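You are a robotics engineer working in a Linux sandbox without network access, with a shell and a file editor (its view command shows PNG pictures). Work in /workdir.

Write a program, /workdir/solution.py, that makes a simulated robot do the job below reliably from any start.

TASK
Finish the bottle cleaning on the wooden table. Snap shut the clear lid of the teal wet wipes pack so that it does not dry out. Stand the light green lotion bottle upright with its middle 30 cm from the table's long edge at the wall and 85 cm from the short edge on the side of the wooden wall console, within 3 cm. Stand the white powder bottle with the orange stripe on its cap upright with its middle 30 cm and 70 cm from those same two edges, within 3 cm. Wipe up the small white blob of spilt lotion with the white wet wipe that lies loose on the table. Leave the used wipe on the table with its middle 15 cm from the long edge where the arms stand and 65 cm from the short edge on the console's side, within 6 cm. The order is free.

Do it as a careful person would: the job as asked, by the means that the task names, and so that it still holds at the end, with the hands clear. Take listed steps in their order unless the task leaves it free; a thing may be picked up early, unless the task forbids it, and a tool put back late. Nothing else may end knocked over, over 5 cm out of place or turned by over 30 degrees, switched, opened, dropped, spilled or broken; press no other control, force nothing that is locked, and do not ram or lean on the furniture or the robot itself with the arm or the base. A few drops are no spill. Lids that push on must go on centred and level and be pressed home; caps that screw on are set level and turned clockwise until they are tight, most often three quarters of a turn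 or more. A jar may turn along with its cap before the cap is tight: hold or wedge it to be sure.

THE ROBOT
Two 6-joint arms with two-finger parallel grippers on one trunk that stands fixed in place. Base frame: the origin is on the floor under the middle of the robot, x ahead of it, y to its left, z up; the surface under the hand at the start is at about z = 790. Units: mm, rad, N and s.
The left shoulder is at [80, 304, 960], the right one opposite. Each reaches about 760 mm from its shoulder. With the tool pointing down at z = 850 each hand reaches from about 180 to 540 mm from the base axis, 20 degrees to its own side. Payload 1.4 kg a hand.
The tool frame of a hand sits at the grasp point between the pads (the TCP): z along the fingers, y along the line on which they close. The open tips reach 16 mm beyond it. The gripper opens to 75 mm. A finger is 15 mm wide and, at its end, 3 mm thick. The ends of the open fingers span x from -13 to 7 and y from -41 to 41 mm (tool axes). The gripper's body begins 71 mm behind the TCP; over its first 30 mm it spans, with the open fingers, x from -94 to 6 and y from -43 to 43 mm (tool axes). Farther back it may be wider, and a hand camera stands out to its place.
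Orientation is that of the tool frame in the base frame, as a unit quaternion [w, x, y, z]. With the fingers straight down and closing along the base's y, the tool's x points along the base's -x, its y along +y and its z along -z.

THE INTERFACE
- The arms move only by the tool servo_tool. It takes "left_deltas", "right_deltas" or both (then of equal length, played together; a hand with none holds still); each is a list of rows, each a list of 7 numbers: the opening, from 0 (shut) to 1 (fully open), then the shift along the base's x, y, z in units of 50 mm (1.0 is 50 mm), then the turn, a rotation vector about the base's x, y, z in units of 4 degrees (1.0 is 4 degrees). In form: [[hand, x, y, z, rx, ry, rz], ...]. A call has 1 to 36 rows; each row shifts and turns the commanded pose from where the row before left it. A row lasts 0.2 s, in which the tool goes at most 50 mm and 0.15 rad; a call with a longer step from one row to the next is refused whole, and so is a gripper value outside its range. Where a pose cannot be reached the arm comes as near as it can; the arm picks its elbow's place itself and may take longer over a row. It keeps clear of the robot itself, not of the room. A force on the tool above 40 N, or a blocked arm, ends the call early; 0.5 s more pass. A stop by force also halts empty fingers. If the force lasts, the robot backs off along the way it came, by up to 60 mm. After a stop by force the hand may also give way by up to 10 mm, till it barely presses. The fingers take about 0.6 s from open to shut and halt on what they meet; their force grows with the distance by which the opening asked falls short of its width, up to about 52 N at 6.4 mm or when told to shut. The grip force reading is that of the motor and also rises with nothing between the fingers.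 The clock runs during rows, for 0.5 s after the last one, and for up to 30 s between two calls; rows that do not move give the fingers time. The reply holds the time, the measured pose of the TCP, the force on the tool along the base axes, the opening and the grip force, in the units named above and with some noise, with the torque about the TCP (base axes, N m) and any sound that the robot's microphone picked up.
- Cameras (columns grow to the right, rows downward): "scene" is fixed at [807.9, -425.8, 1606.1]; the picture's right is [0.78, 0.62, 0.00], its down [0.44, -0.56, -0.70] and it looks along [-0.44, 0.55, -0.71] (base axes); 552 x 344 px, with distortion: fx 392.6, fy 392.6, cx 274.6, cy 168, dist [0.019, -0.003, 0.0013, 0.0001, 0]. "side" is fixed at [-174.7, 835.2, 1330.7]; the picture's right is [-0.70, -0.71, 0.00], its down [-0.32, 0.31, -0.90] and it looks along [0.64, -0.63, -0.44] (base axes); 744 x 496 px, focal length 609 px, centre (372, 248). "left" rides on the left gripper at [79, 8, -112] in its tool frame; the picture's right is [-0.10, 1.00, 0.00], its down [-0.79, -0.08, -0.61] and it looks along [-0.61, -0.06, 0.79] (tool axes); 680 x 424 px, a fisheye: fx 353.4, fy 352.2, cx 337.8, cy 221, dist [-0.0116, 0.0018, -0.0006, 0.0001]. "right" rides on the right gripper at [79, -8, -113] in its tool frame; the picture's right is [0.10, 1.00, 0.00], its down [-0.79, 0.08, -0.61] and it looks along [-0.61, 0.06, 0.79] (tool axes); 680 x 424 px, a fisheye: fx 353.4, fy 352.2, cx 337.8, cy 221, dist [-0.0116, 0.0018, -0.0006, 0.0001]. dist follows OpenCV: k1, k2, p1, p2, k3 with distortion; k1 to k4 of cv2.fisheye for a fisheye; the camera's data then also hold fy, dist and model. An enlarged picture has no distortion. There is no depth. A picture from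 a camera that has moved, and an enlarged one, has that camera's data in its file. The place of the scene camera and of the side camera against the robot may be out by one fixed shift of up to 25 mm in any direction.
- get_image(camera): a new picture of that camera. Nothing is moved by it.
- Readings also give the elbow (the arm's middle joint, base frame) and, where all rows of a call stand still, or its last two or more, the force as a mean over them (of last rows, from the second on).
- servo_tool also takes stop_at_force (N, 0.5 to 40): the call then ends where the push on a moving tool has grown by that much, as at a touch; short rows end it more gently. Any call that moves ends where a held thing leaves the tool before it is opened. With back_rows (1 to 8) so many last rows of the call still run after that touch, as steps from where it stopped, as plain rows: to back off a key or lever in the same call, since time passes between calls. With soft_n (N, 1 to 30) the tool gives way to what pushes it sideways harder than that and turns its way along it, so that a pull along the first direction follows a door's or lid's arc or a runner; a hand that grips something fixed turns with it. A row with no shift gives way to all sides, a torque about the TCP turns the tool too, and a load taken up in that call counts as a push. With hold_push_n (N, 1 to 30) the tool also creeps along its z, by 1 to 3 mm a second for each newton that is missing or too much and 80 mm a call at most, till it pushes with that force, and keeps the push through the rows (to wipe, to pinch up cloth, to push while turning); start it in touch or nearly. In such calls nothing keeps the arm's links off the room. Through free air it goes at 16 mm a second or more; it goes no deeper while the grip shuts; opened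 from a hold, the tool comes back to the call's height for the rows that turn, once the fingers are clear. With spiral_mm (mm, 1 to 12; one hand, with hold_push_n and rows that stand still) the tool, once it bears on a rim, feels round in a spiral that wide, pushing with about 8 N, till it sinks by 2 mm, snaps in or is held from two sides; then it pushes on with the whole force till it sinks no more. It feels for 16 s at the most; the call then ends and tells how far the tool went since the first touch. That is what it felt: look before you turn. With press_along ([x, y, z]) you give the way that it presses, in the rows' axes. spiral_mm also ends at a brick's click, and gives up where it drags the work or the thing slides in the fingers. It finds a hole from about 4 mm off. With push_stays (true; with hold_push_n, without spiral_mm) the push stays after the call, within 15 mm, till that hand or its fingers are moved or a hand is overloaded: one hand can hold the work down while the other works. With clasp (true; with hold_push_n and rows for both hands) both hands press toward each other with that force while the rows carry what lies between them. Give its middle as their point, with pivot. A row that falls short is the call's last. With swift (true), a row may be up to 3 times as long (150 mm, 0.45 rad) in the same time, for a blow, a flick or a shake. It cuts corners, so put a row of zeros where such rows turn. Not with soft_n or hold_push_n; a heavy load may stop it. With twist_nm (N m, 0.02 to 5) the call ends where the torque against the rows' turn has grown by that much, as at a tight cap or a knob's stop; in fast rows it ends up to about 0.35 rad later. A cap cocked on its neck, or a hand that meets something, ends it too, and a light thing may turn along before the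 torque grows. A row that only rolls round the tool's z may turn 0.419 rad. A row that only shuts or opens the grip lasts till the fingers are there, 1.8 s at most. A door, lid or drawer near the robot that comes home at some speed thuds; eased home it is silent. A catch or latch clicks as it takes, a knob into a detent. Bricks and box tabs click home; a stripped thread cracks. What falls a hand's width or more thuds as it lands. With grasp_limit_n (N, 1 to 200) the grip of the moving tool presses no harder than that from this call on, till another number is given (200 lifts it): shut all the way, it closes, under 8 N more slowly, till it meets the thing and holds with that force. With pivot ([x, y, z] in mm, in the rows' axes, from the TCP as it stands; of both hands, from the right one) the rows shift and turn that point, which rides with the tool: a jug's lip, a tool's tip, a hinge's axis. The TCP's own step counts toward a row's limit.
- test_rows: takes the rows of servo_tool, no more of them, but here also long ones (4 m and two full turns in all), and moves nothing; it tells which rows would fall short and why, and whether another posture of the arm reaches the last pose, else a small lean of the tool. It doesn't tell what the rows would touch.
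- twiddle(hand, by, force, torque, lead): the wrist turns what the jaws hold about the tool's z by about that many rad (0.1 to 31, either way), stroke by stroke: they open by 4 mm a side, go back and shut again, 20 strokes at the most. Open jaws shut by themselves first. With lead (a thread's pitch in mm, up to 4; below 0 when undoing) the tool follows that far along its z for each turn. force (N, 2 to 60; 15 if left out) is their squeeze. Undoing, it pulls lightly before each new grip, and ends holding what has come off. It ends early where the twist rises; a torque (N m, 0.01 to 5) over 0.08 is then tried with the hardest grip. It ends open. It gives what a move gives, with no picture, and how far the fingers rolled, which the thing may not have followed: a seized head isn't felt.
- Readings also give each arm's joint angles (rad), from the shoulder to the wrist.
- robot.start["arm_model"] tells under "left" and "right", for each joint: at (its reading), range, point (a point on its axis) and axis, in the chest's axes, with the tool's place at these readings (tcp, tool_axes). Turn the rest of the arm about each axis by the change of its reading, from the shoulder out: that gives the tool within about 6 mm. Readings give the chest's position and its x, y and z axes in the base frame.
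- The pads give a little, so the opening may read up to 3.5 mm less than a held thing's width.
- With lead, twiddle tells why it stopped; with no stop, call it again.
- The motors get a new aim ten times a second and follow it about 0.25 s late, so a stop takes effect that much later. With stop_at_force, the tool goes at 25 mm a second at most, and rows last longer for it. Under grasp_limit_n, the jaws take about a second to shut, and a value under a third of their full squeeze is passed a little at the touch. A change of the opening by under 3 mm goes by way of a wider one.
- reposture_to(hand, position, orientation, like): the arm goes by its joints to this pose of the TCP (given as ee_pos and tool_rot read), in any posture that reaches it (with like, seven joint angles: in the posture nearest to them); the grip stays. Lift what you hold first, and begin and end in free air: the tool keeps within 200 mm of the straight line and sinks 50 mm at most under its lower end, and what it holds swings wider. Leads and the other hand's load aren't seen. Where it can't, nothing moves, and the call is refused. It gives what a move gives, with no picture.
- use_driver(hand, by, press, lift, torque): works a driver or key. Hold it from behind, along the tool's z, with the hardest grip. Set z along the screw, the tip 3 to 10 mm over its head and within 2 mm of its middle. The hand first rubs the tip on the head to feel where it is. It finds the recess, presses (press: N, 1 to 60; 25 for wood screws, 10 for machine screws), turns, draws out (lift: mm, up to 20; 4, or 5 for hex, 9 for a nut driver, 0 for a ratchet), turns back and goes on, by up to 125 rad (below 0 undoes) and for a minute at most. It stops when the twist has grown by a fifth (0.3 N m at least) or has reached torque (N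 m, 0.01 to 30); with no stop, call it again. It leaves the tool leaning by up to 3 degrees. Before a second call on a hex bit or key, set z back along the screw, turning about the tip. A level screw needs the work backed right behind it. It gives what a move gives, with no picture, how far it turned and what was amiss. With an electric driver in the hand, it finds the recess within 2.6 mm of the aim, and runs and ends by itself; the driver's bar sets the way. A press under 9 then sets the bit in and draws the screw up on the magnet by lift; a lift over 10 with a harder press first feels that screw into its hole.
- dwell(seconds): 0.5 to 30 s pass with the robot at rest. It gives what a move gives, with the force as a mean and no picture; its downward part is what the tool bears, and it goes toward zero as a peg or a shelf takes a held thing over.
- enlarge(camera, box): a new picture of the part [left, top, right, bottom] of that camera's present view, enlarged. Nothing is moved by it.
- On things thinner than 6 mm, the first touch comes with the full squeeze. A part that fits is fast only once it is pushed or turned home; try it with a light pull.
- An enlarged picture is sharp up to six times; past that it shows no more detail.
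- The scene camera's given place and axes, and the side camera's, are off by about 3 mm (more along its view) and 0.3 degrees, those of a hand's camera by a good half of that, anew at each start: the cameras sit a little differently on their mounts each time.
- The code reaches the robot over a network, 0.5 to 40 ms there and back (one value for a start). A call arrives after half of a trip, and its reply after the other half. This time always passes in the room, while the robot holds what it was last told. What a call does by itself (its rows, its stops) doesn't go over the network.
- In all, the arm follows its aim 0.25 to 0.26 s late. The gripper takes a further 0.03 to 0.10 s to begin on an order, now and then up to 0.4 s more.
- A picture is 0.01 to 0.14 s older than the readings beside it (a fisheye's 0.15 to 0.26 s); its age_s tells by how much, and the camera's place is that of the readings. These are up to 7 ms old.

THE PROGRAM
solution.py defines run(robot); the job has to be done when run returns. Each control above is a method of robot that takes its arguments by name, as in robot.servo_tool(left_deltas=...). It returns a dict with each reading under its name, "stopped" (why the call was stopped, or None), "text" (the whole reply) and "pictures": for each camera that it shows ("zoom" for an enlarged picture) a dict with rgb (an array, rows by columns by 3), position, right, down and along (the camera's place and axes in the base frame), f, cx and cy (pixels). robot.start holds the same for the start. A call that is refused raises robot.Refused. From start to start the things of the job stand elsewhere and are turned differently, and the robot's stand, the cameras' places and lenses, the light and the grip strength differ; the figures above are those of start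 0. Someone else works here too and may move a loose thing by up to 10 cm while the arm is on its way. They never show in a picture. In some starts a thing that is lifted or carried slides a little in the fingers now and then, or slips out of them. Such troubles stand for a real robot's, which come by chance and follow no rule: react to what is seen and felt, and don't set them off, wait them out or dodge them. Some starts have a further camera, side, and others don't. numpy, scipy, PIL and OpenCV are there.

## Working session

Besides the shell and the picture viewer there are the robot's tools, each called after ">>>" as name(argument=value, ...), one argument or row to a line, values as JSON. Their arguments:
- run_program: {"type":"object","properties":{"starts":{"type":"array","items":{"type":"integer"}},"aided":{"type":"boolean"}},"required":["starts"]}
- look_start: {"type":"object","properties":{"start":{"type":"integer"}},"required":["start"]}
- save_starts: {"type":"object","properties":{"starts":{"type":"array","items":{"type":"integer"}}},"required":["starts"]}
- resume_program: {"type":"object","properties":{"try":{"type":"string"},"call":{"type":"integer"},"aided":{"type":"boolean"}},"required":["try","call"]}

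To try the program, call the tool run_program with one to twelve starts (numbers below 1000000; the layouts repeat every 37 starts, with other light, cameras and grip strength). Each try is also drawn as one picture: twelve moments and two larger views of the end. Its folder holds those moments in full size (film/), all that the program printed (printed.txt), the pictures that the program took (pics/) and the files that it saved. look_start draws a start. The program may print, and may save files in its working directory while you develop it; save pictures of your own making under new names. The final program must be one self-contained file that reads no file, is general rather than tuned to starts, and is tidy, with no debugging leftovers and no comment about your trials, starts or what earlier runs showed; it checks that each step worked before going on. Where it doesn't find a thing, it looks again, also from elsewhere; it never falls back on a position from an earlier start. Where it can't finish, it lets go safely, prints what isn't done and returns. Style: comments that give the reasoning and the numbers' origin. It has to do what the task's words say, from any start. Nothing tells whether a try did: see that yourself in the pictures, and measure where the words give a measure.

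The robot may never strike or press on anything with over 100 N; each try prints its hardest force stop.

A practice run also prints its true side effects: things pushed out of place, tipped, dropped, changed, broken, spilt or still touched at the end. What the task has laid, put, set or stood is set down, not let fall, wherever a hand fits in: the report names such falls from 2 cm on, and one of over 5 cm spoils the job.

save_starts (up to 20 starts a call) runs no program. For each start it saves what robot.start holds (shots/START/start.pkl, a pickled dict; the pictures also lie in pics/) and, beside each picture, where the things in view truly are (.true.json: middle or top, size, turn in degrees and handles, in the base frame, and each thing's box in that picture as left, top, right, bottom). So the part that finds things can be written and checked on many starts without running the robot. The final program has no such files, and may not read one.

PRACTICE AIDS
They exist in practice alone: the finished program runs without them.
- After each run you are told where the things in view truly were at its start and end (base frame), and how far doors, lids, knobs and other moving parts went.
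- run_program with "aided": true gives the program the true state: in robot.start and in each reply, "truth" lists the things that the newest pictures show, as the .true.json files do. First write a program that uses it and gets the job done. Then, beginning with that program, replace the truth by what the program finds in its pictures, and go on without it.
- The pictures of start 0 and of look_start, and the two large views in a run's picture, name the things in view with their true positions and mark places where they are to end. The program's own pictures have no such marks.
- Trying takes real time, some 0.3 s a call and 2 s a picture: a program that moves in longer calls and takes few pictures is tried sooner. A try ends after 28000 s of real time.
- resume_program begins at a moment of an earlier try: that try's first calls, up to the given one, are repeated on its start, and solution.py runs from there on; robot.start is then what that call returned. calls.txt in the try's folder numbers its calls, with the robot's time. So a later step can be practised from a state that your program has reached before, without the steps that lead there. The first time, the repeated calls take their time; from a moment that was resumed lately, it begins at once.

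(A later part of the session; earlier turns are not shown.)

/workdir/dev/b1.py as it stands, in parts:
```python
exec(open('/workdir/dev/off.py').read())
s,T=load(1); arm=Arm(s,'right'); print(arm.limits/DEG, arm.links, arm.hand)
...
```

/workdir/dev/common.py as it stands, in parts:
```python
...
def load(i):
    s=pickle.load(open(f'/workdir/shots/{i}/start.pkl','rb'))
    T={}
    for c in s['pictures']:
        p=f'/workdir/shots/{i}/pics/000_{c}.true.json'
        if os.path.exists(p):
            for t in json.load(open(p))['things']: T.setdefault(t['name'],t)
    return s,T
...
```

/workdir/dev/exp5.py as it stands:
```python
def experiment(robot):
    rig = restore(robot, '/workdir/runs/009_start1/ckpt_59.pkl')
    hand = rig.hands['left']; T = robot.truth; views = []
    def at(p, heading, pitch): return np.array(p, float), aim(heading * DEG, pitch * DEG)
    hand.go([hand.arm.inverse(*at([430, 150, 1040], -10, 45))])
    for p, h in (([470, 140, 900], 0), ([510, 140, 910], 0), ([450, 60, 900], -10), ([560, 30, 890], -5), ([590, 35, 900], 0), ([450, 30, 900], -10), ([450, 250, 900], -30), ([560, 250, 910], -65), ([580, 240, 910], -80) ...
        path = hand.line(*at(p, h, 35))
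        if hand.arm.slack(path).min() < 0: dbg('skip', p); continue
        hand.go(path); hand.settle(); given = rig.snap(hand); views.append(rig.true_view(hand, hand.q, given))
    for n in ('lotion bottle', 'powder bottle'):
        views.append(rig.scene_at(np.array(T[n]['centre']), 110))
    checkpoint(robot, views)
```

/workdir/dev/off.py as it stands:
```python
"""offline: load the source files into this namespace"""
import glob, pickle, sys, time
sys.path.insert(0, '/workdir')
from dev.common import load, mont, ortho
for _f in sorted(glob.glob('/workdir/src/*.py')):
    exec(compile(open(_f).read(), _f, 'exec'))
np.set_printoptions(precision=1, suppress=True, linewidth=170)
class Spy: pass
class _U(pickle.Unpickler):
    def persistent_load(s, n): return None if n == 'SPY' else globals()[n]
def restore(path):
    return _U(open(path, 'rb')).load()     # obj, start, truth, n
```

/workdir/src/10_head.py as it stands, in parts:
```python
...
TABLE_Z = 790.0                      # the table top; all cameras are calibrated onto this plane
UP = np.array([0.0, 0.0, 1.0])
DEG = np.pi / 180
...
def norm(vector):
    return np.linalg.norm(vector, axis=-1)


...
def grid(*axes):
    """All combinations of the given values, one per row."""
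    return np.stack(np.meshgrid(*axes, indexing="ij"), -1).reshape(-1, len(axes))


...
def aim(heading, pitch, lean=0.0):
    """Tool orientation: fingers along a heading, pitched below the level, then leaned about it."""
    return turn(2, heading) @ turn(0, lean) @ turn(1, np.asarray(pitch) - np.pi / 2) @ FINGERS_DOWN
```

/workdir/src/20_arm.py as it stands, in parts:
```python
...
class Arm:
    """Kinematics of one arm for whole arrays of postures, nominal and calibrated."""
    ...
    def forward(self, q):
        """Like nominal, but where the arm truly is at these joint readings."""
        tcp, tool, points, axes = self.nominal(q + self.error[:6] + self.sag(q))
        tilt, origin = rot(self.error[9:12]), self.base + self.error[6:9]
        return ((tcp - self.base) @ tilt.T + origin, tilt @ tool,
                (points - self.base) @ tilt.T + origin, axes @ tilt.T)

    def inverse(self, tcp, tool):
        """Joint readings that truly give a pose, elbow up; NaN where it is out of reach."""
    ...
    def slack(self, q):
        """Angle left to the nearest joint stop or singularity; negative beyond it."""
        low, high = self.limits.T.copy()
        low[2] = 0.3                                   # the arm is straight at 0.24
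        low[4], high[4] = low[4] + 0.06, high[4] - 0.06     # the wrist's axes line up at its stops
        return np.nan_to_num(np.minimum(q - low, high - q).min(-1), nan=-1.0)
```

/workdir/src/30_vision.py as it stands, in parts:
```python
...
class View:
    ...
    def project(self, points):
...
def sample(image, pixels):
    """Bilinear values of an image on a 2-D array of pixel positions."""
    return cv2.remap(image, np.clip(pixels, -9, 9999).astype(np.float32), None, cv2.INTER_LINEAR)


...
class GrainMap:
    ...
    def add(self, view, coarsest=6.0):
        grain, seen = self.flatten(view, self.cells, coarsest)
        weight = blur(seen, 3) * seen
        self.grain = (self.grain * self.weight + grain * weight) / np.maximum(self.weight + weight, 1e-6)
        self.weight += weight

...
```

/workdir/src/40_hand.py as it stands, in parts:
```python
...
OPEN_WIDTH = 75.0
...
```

View /workdir/dev/m0.png

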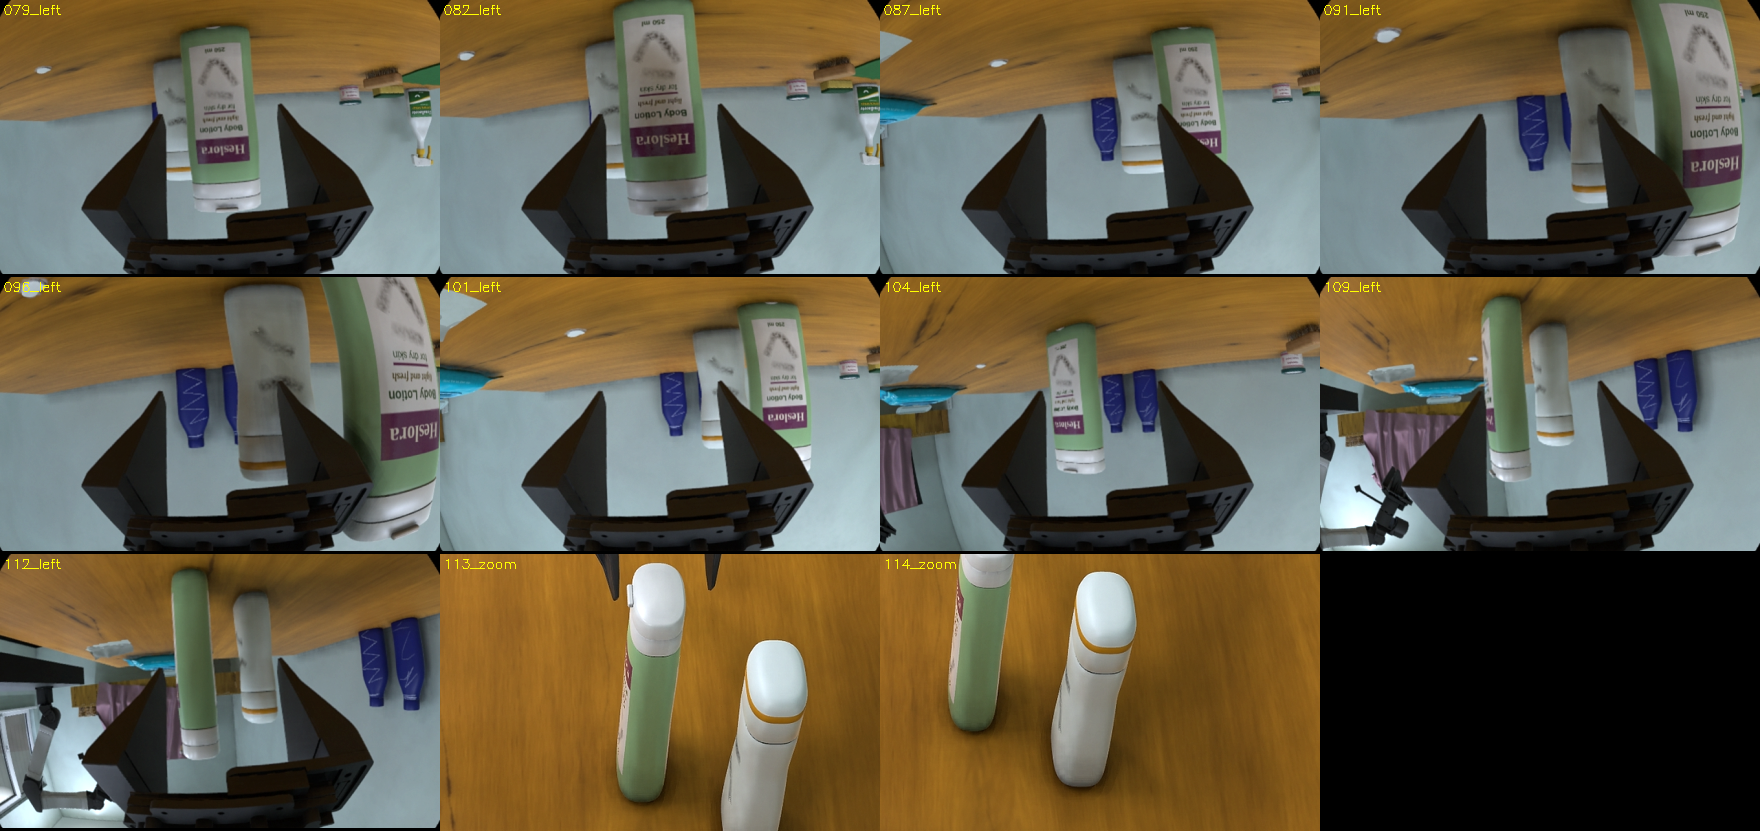

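```bash
cd /workdir && cat > dev/b2.py <<'EOF'
exec(open('/workdir/dev/off.py').read())
views,start,T,n=restore('runs/016_start1/ckpt_97.pkl')
ims=[]
for name,ks in (('lotion bottle',((0,1),(8,0))),('powder bottle',((4,1),(5,1),(7,0),(8,0)))):
  c=np.array(T[name]['centre']); c[2]=790
  for k,ax in ks:
    v=views[k]; S=4
    hs=np.arange(200,-10,-1/S); us=np.arange(-50,50,1/S) if ax else np.arange(-30,30,1/S)
    H,U=np.meshgrid(hs,us,indexing='ij'); P=c+H[...,None]*UP+U[...,None]*np.eye(3)[ax]
    im=cv2.convertScaleAbs(sample(v.rgb,v.project(P))[...,::-1].copy(),alpha=1.6)
    for h in range(0,200,20):
        for u in range(-40,41,10):
            x,y=int((u-us[0])*S),int((200-h)*S)
            cv2.circle(im,(x,y),1,(0,0,255),-1)
        cv2.putText(im,str(h),(0,y),0,.4,(0,255,255),1)
    ims.append(im)
cv2.imwrite('dev/m0.png',np.hstack(ims))
EOF
python3 dev/b2.py
```

```text
(no output)
```

View /workdir/dev/m0.png

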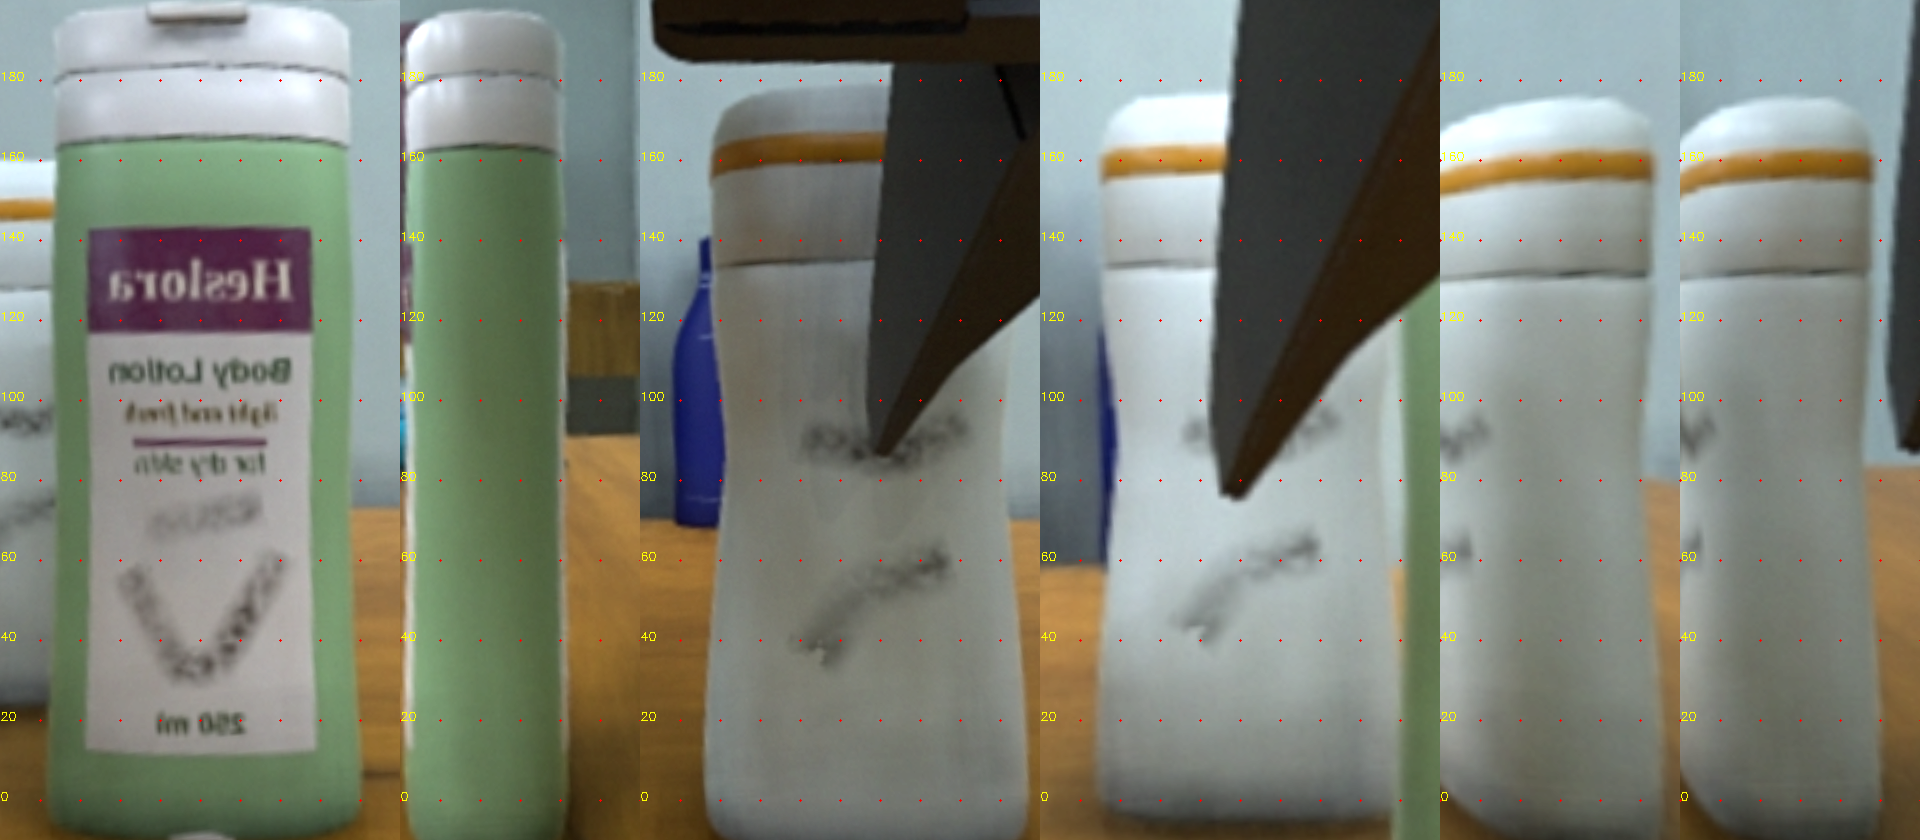

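```bash
cd /workdir
cat > src/45_world.py <<'EOF'


# ---------------------------------------------------------------- keeping clear

class Block:
    """An obstacle: a box with rounded edges."""

    def __init__(self, centre, half, axes=np.eye(3), rounding=0.0):
        self.centre, self.axes = np.array(centre, float), axes
        self.core, self.rounding = np.array(half, float) - rounding, rounding

    @classmethod
    def between(cls, low, high):
        return cls(np.add(high, low) / 2, np.subtract(high, low) / 2)

    def distance(self, points):
        gap = np.abs((points - self.centre) @ self.axes) - self.core
        return norm(np.maximum(gap, 0)) + np.minimum(gap.max(-1), 0) - self.rounding


# A finger is a wedge-shaped plate: (x, z, thickness) in tool axes, from the task's figures and
# from pictures of the hand.  The rest of the hand is given as balls (x, y, z, radius).
FINGER = [(4, 14, 3), (-8, 14, 3), (3, 0, 6), (-10, 0, 6), (-21, 0, 6), (1, -18, 10), (-17, -18, 10),
          (-34, -18, 10), (-2, -36, 17), (-26, -36, 17), (-50, -36, 17), (-6, -55, 24), (-34, -55, 24),
          (-62, -55, 24), (-20, -72, 27), (-84, -66, 27)]
PALM = [(x, y, -78, 14) for x in (-8, -33, -59, -84) for y in (-29, 0, 29)]
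MOTOR = [(-44, 0, z, 30) for z in (-105, -135, -165, -195)]
CAMERA = [(20, 0, -125, 9), (50, 0, -125, 9), (88, 0, -123, 25)]


def arm_balls(arm, q, width, load=()):
    """Centres and radii of balls that cover an arm; load adds a held thing's, in tool axes."""
    tcp, tool, points, axes = arm.forward(q)
    fingers = [(x, side * (width + thick) / 2, z, thick / 2) for x, z, thick in FINGER for side in (-1, 1)]
    hand = np.array([*fingers, *PALM, *MOTOR, *CAMERA, *load], float)
    elbow, knuckle, wrist = (points[..., j, None, :] for j in (2, 3, 4))
    along = np.linspace(0, 1, 5)[:, None]
    links = [elbow + along * (knuckle - elbow),                           # forearm
             wrist + along[::2] * 58 * arm.sign * axes[..., 4, None, :]]    # wrist motor
    centres = np.concatenate([tcp[..., None, :] + hand[:, :3] @ np.swapaxes(tool, -1, -2), *links], -2)
    return centres, np.concatenate([hand[:, 3], np.full(5, 45), np.full(3, 36)])


def clearance(arm, q, obstacles, width=OPEN_WIDTH, load=()):
    """Free space (mm) around an arm in each posture; negative where it cannot take the posture."""
    out = np.full(q.shape[:-1], -99.0)
    valid = np.flatnonzero(arm.slack(q) > 0)
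    for part in np.array_split(valid, len(valid) // 2000 + 1):
        centres, radii = arm_balls(arm, q.reshape(-1, 6)[part], width, load)
        out.flat[part] = np.min([(obstacle.distance(centres) - radii).min(-1) for obstacle in obstacles], 0)
    return out


def route(start, goal, room, scale, margin):
    """Corners of a short way between two states that keeps a margin of room(states); or None.

    scale turns each coordinate into mm at the hand.  Near ends that lie in a tight place the
    margin is only as wide as that place allows.
    """
    def length(a, b):
        return norm((b - a) * scale)

    def free(states):
        need = np.minimum(ends[0] + 0.2 * length(start, states), ends[1] + 0.2 * length(goal, states))
        return room(states) > np.minimum(need - 3, margin)

    def joined(a, b):
        a, b = np.broadcast_arrays(a, b)
        good = np.ones(len(a), bool)
        for step in (60, 12):                # most legs fail the coarse test already
            if good.any():
                part = np.linspace(0, 1, 3 + int(length(a, b)[good].max() / step))[:, None, None]
                good[good] = free(a[good] + part * (b - a)[good]).all(0)
        return good

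    ends = room(np.array([start, goal]))
    if joined(start[None], goal[None])[0]:
        return [start, goal]
    random = np.random.default_rng(0)
    vias = (start + np.clip(random.uniform(-0.3, 1.3, (1500, 1)), 0, 1) * (goal - start)
            + random.normal(size=(1500, len(start))) * random.uniform(15, 150, (1500, 1)) / scale)
    vias = vias[free(vias)][:250]
    first, last = joined(start, vias), joined(vias, goal)
    if (first & last).any():
        return [start, min(vias[first & last], key=lambda via: length(start, via) + length(via, goal)), goal]
    pairs = grid(np.flatnonzero(first), np.flatnonzero(last))
    a, b = vias[random.permutation(pairs)[:400].T]
    legs = [(p, q) for p, q, good in zip(a, b, joined(a, b)) if good]
    if not legs:
        return None
    return [start, *min(legs, key=lambda leg: length(start, leg[0]) + length(*leg) + length(leg[1], goal)), goal]
EOF
cat > dev/b3.py <<'EOF'
exec(open('/workdir/dev/off.py').read())
SPEC={'lotion bottle':(189,130),'powder bottle':(171,108)}
def grip(name,xy,heading,pitch,lift=0):
    top,h=SPEC[name]; tool=aim(heading,pitch)
    back=np.maximum(0,37*np.abs(np.cos(pitch))+(top-h)*np.sin(pitch)-58)
    p=np.concatenate([np.broadcast_to(xy,np.shape(heading)+(2,)),np.full(np.shape(heading)+(1,),TABLE_Z+h+lift)],-1)
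    return p-back[...,None]*tool[...,2],tool
def quality(arm,name,xy,heading,pitch,obs):
    tcp,tool=grip(name,xy,heading,pitch); best=[]
    for way in (-85*tool[...,2],np.broadcast_to(110*UP,tcp.shape)):
        q=arm.inverse(np.array([tcp+25*UP,tcp,tcp+way/2,tcp+way]),tool)
        best.append(np.minimum(clearance(arm,q,obs).min(0)/25,arm.slack(q).min(0)/(10*DEG)))
    return np.max(best,0)
for i in range(37):
    s,T=load(i); arm=Arm(s,'left'); cx,cy,_=T['wooden table']['top']
    if not all(n in T for n in SPEC): print(i,'missing'); continue
    out='%2d %d %d'%(i,cx,cy)
    for name,goal in (('lotion bottle',(cx+100,cy+100)),('powder bottle',(cx+100,cy-50))):
        other=[n for n in SPEC if n!=name][0]; oc=T[other]['centre']
        obs=[Block([cx,cy,690],[400,750,100]),Block.between([-115,-430,700],[140,430,880])]
        ob=Block([oc[0],oc[1],790+SPEC[other][0]/2],[21,37,SPEC[other][0]/2],rounding=12)
        P=np.arange(10,171,5)*DEG
        G=grid(np.arange(-60,61,10)*DEG,P); qg=quality(arm,name,goal,G[:,0],G[:,1],obs).reshape(-1,len(P)).max(0)
        c=T[name]['centre'][:2]; out+=' | %s %4d %4d goalp %s'%(name[0],*c,(P[qg>.5]/DEG).round().astype(int)[[0,-1]] if (qg>.5).any() else qg.max().round(2))
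        for sk in (0,15,30):
            G=grid(np.array([90-sk,90+sk,-90-sk,-90+sk])*DEG,P); qp=quality(arm,name,c,G[:,0],G[:,1],obs+[ob]).reshape(-1,len(P)).max(0)
            out+='  %4.1f/%4.1f'%(np.clip(qp.max(),-1,1),np.clip(np.minimum(qp,qg).max(),-1,1))
    print(out)
EOF
time python3 dev/b3.py
```

```text
 0 600 450 | l  281  527 goalp [10 30]   1.0/ 1.0   1.0/ 1.0   1.0/ 1.0 | p  407  623 goalp [10 45]   1.0/ 1.0   1.0/ 1.0   0.9/ 0.3
 1 650 150 | l  577  136 goalp [10 30]  -1.0/-1.0   1.0/ 1.0   1.0/ 1.0 | p  660   77 goalp [10 25]  -1.0/-1.0  -0.7/-0.7  -0.7/-0.7
 2 600 150 | l  271  176 goalp [10 45]   1.0/ 1.0   1.0/ 1.0   1.0/ 1.0 | p  482  248 goalp [10 40]  -1.0/-1.0   1.0/ 1.0   1.0/ 1.0
 3 650 300 | l  291  506 goalp [10 30]   1.0/ 1.0   1.0/ 1.0   1.0/ 1.0 | p  434  539 goalp [10 35]   1.0/ 1.0   1.0/ 1.0   1.0/ 1.0
 4 600 200 | l  417  176 goalp [10 45]   1.0/ 0.7   1.0/ 1.0   1.0/ 1.0 | p  570  173 goalp [10 40]  -1.0/-1.0   1.0/ 1.0   1.0/ 1.0
 5 600 350 | l  357  494 goalp [10 40]   0.4/ 0.2   0.6/ 0.6   0.7/ 0.7 | p  438  473 goalp [10 45]   0.7/ 0.5   0.2/ 0.1   0.1/-0.4
 6 650 150 | l  432  195 goalp [10 30]   0.4/ 0.0   1.0/ 0.7   1.0/ 1.0 | p  515  295 goalp [10 25]  -1.0/-1.0   0.6/ 0.1   1.0/ 1.0
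 7 600 150 | l  425  343 goalp [10 45]   0.3/-1.0   1.0/ 1.0   1.0/ 1.0 | p  592  370 goalp [10 40]  -1.0/-1.0   1.0/ 1.0   1.0/ 1.0
 8 600 150 | l  460  242 goalp [10 45]  -1.0/-1.0   1.0/ 1.0   1.0/ 1.0 | p  580  223 goalp [10 40]  -1.0/-1.0   0.9/ 0.9   0.9/ 0.7
 9 600 250 | l  357  353 goalp [10 45]   0.6/-1.0   1.0/ 0.4   1.0/ 0.5 | p  404  247 goalp [10 45]   0.8/-1.0   0.8/-0.7   1.0/ 1.0
10 600 250 | l  353  464 goalp [10 45]   1.0/ 0.0   1.0/ 0.4   1.0/ 0.2 | p  388  359 goalp [10 45]   1.0/ 0.1   1.0/ 1.0   1.0/ 1.0
11 650 200 | l  311  469 goalp [10 30]   1.0/ 1.0   1.0/ 1.0   1.0/ 1.0 | p  434  311 goalp [10 30]   0.6/-1.0   1.0/ 0.7   1.0/ 1.0
12 600 150 | l  364  239 goalp [10 45]   0.7/-1.0   1.0/ 1.0   1.0/ 1.0 | p  546  333 goalp [10 40]  -1.0/-1.0   1.0/ 1.0   1.0/ 1.0
13 600 150 | l  464  253 goalp [10 45]  -1.0/-1.0   1.0/ 1.0   1.0/ 1.0 | p  607  219 goalp [10 40]  -1.0/-1.0   1.0/ 1.0   1.0/ 1.0
14 650 300 | l  324  402 goalp [10 30]   0.9/ 0.3   1.0/ 1.0   1.0/ 1.0 | p  440  460 goalp [10 35]   1.0/ 1.0   1.0/ 0.7   1.0/ 0.5
15 600 150 | l  330  266 goalp [10 45]   0.7/-1.0   0.9/ 0.6   1.0/ 1.0 | p  473  354 goalp [10 40]   0.1/-1.0   1.0/ 1.0   1.0/ 1.0
16 600 200 | l  418  278 goalp [10 45]   0.3/-1.0   0.9/ 0.6   1.0/ 1.0 | p  547  206 goalp [10 40]  -1.0/-1.0   1.0/ 1.0   1.0/ 1.0
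17 600 150 | l  383  408 goalp [10 45]   0.8/ 0.5   1.0/ 0.6   1.0/ 0.9 | p  456  312 goalp [10 40]   0.3/-1.0   1.0/ 0.7   1.0/ 1.0
18 650 300 | l  308  455 goalp [10 30]   1.0/ 1.0   1.0/ 1.0   1.0/ 1.0 | p  567  465 goalp [10 35]   0.7/-1.0   1.0/ 1.0   1.0/ 1.0
19 600 150 | l  344  422 goalp [10 45]   1.0/ 1.0   1.0/ 1.0   1.0/ 1.0 | p  462  360 goalp [10 40]   0.3/-1.0   1.0/ 1.0   1.0/ 1.0
20 600 150 | l  374   73 goalp [10 45]   1.0/ 1.0   1.0/ 1.0   1.0/ 1.0 | p  511  172 goalp [10 40]   0.6/-1.0   1.0/ 1.0   1.0/ 1.0
21 650 300 | l  322  485 goalp [10 30]   1.0/ 1.0   1.0/ 1.0   1.0/ 1.0 | p  482  491 goalp [10 35]   1.0/ 1.0   1.0/ 1.0   1.0/ 1.0
22 650 200 | l  335  177 goalp [10 30]   1.0/ 1.0   1.0/ 1.0   1.0/ 1.0 | p  559  146 goalp [10 30]   0.3/-1.0   1.0/ 1.0   1.0/ 1.0
23 600 150 | l  294  173 goalp [10 45]   1.0/ 1.0   1.0/ 1.0   1.0/ 1.0 | p  475   91 goalp [10 40]   1.0/ 1.0   1.0/ 1.0   1.0/ 1.0
24 600 250 | l  331  414 goalp [10 45]   0.0/-0.4   0.4/-0.0   0.6/ 0.1 | p  395  377 goalp [10 45]   0.2/ 0.0   0.4/-0.0   0.7/-0.3
25 650 200 | l  437  278 goalp [10 30]   0.1/-1.0   1.0/ 0.6   1.0/ 1.0 | p  617  138 goalp [10 30]  -1.0/-1.0   1.0/ 1.0   1.0/ 1.0
26 650 200 | l  429   87 goalp [10 30]   0.4/ 0.2   0.6/ 0.5   1.0/ 0.9 | p  489   36 goalp [10 30]  -0.9/-1.0  -0.2/-1.0   0.2/-1.0
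27 650 100 | l  472   12 goalp [10 30]   0.6/ 0.1   1.0/ 0.2   1.0/ 0.2 | p  520  124 goalp [10 20]   1.0/ 1.0   1.0/ 1.0   1.0/ 1.0
28 600 150 | l  338    8 goalp [10 45]   1.0/ 1.0   1.0/ 1.0   1.0/ 1.0 | p  560   43 goalp [10 40]   1.0/ 1.0   1.0/ 1.0   1.0/ 1.0
29 600 150 | l  310  165 goalp [10 45]   0.5/ 0.5   0.9/ 0.8   0.9/ 0.9 | p  395  161 goalp [10 40]   0.4/ 0.3   0.6/-0.3   0.5/-0.8
30 600 200 | l  280   75 goalp [10 45]   1.0/ 1.0   1.0/ 1.0   1.0/ 1.0 | p  403  168 goalp [10 40]   1.0/ 1.0   1.0/ 1.0   1.0/ 1.0
31 600 150 | l  381  144 goalp [10 45]   1.0/ 1.0   1.0/ 1.0   1.0/ 1.0 | p  490  199 goalp [10 40]   0.2/-1.0   1.0/ 1.0   1.0/ 1.0
32 600 150 | l  392  403 goalp [10 45]   0.8/ 0.4   1.0/ 1.0   1.0/ 1.0 | p  512  423 goalp [10 40]   0.4/-1.0   1.0/ 0.9   1.0/ 0.6
33 600 200 | l  363  106 goalp [10 45]   0.7/ 0.5   0.9/ 0.9   1.0/ 1.0 | p  451  153 goalp [10 40]   1.0/ 1.0   0.9/ 0.9   0.5/ 0.5
34 600 200 | l  385  159 goalp [10 45]   1.0/ 1.0   1.0/ 1.0   1.0/ 1.0 | p  541  111 goalp [10 40]   1.0/ 1.0   1.0/ 1.0   1.0/ 1.0
35 650 200 | l  442  220 goalp [10 30]   0.3/-1.0   1.0/ 1.0   1.0/ 1.0 | p  608  196 goalp [10 30]  -1.0/-1.0   1.0/ 1.0   1.0/ 1.0
36 650 200 | l  310  164 goalp [10 30]   1.0/ 1.0   1.0/ 1.0   1.0/ 1.0 | p  516  282 goalp [10 30]  -1.0/-1.0   1.0/ 0.6   1.0/ 1.0
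real	0m6.433s
user	0m5.448s
sys	0m0.335s
```

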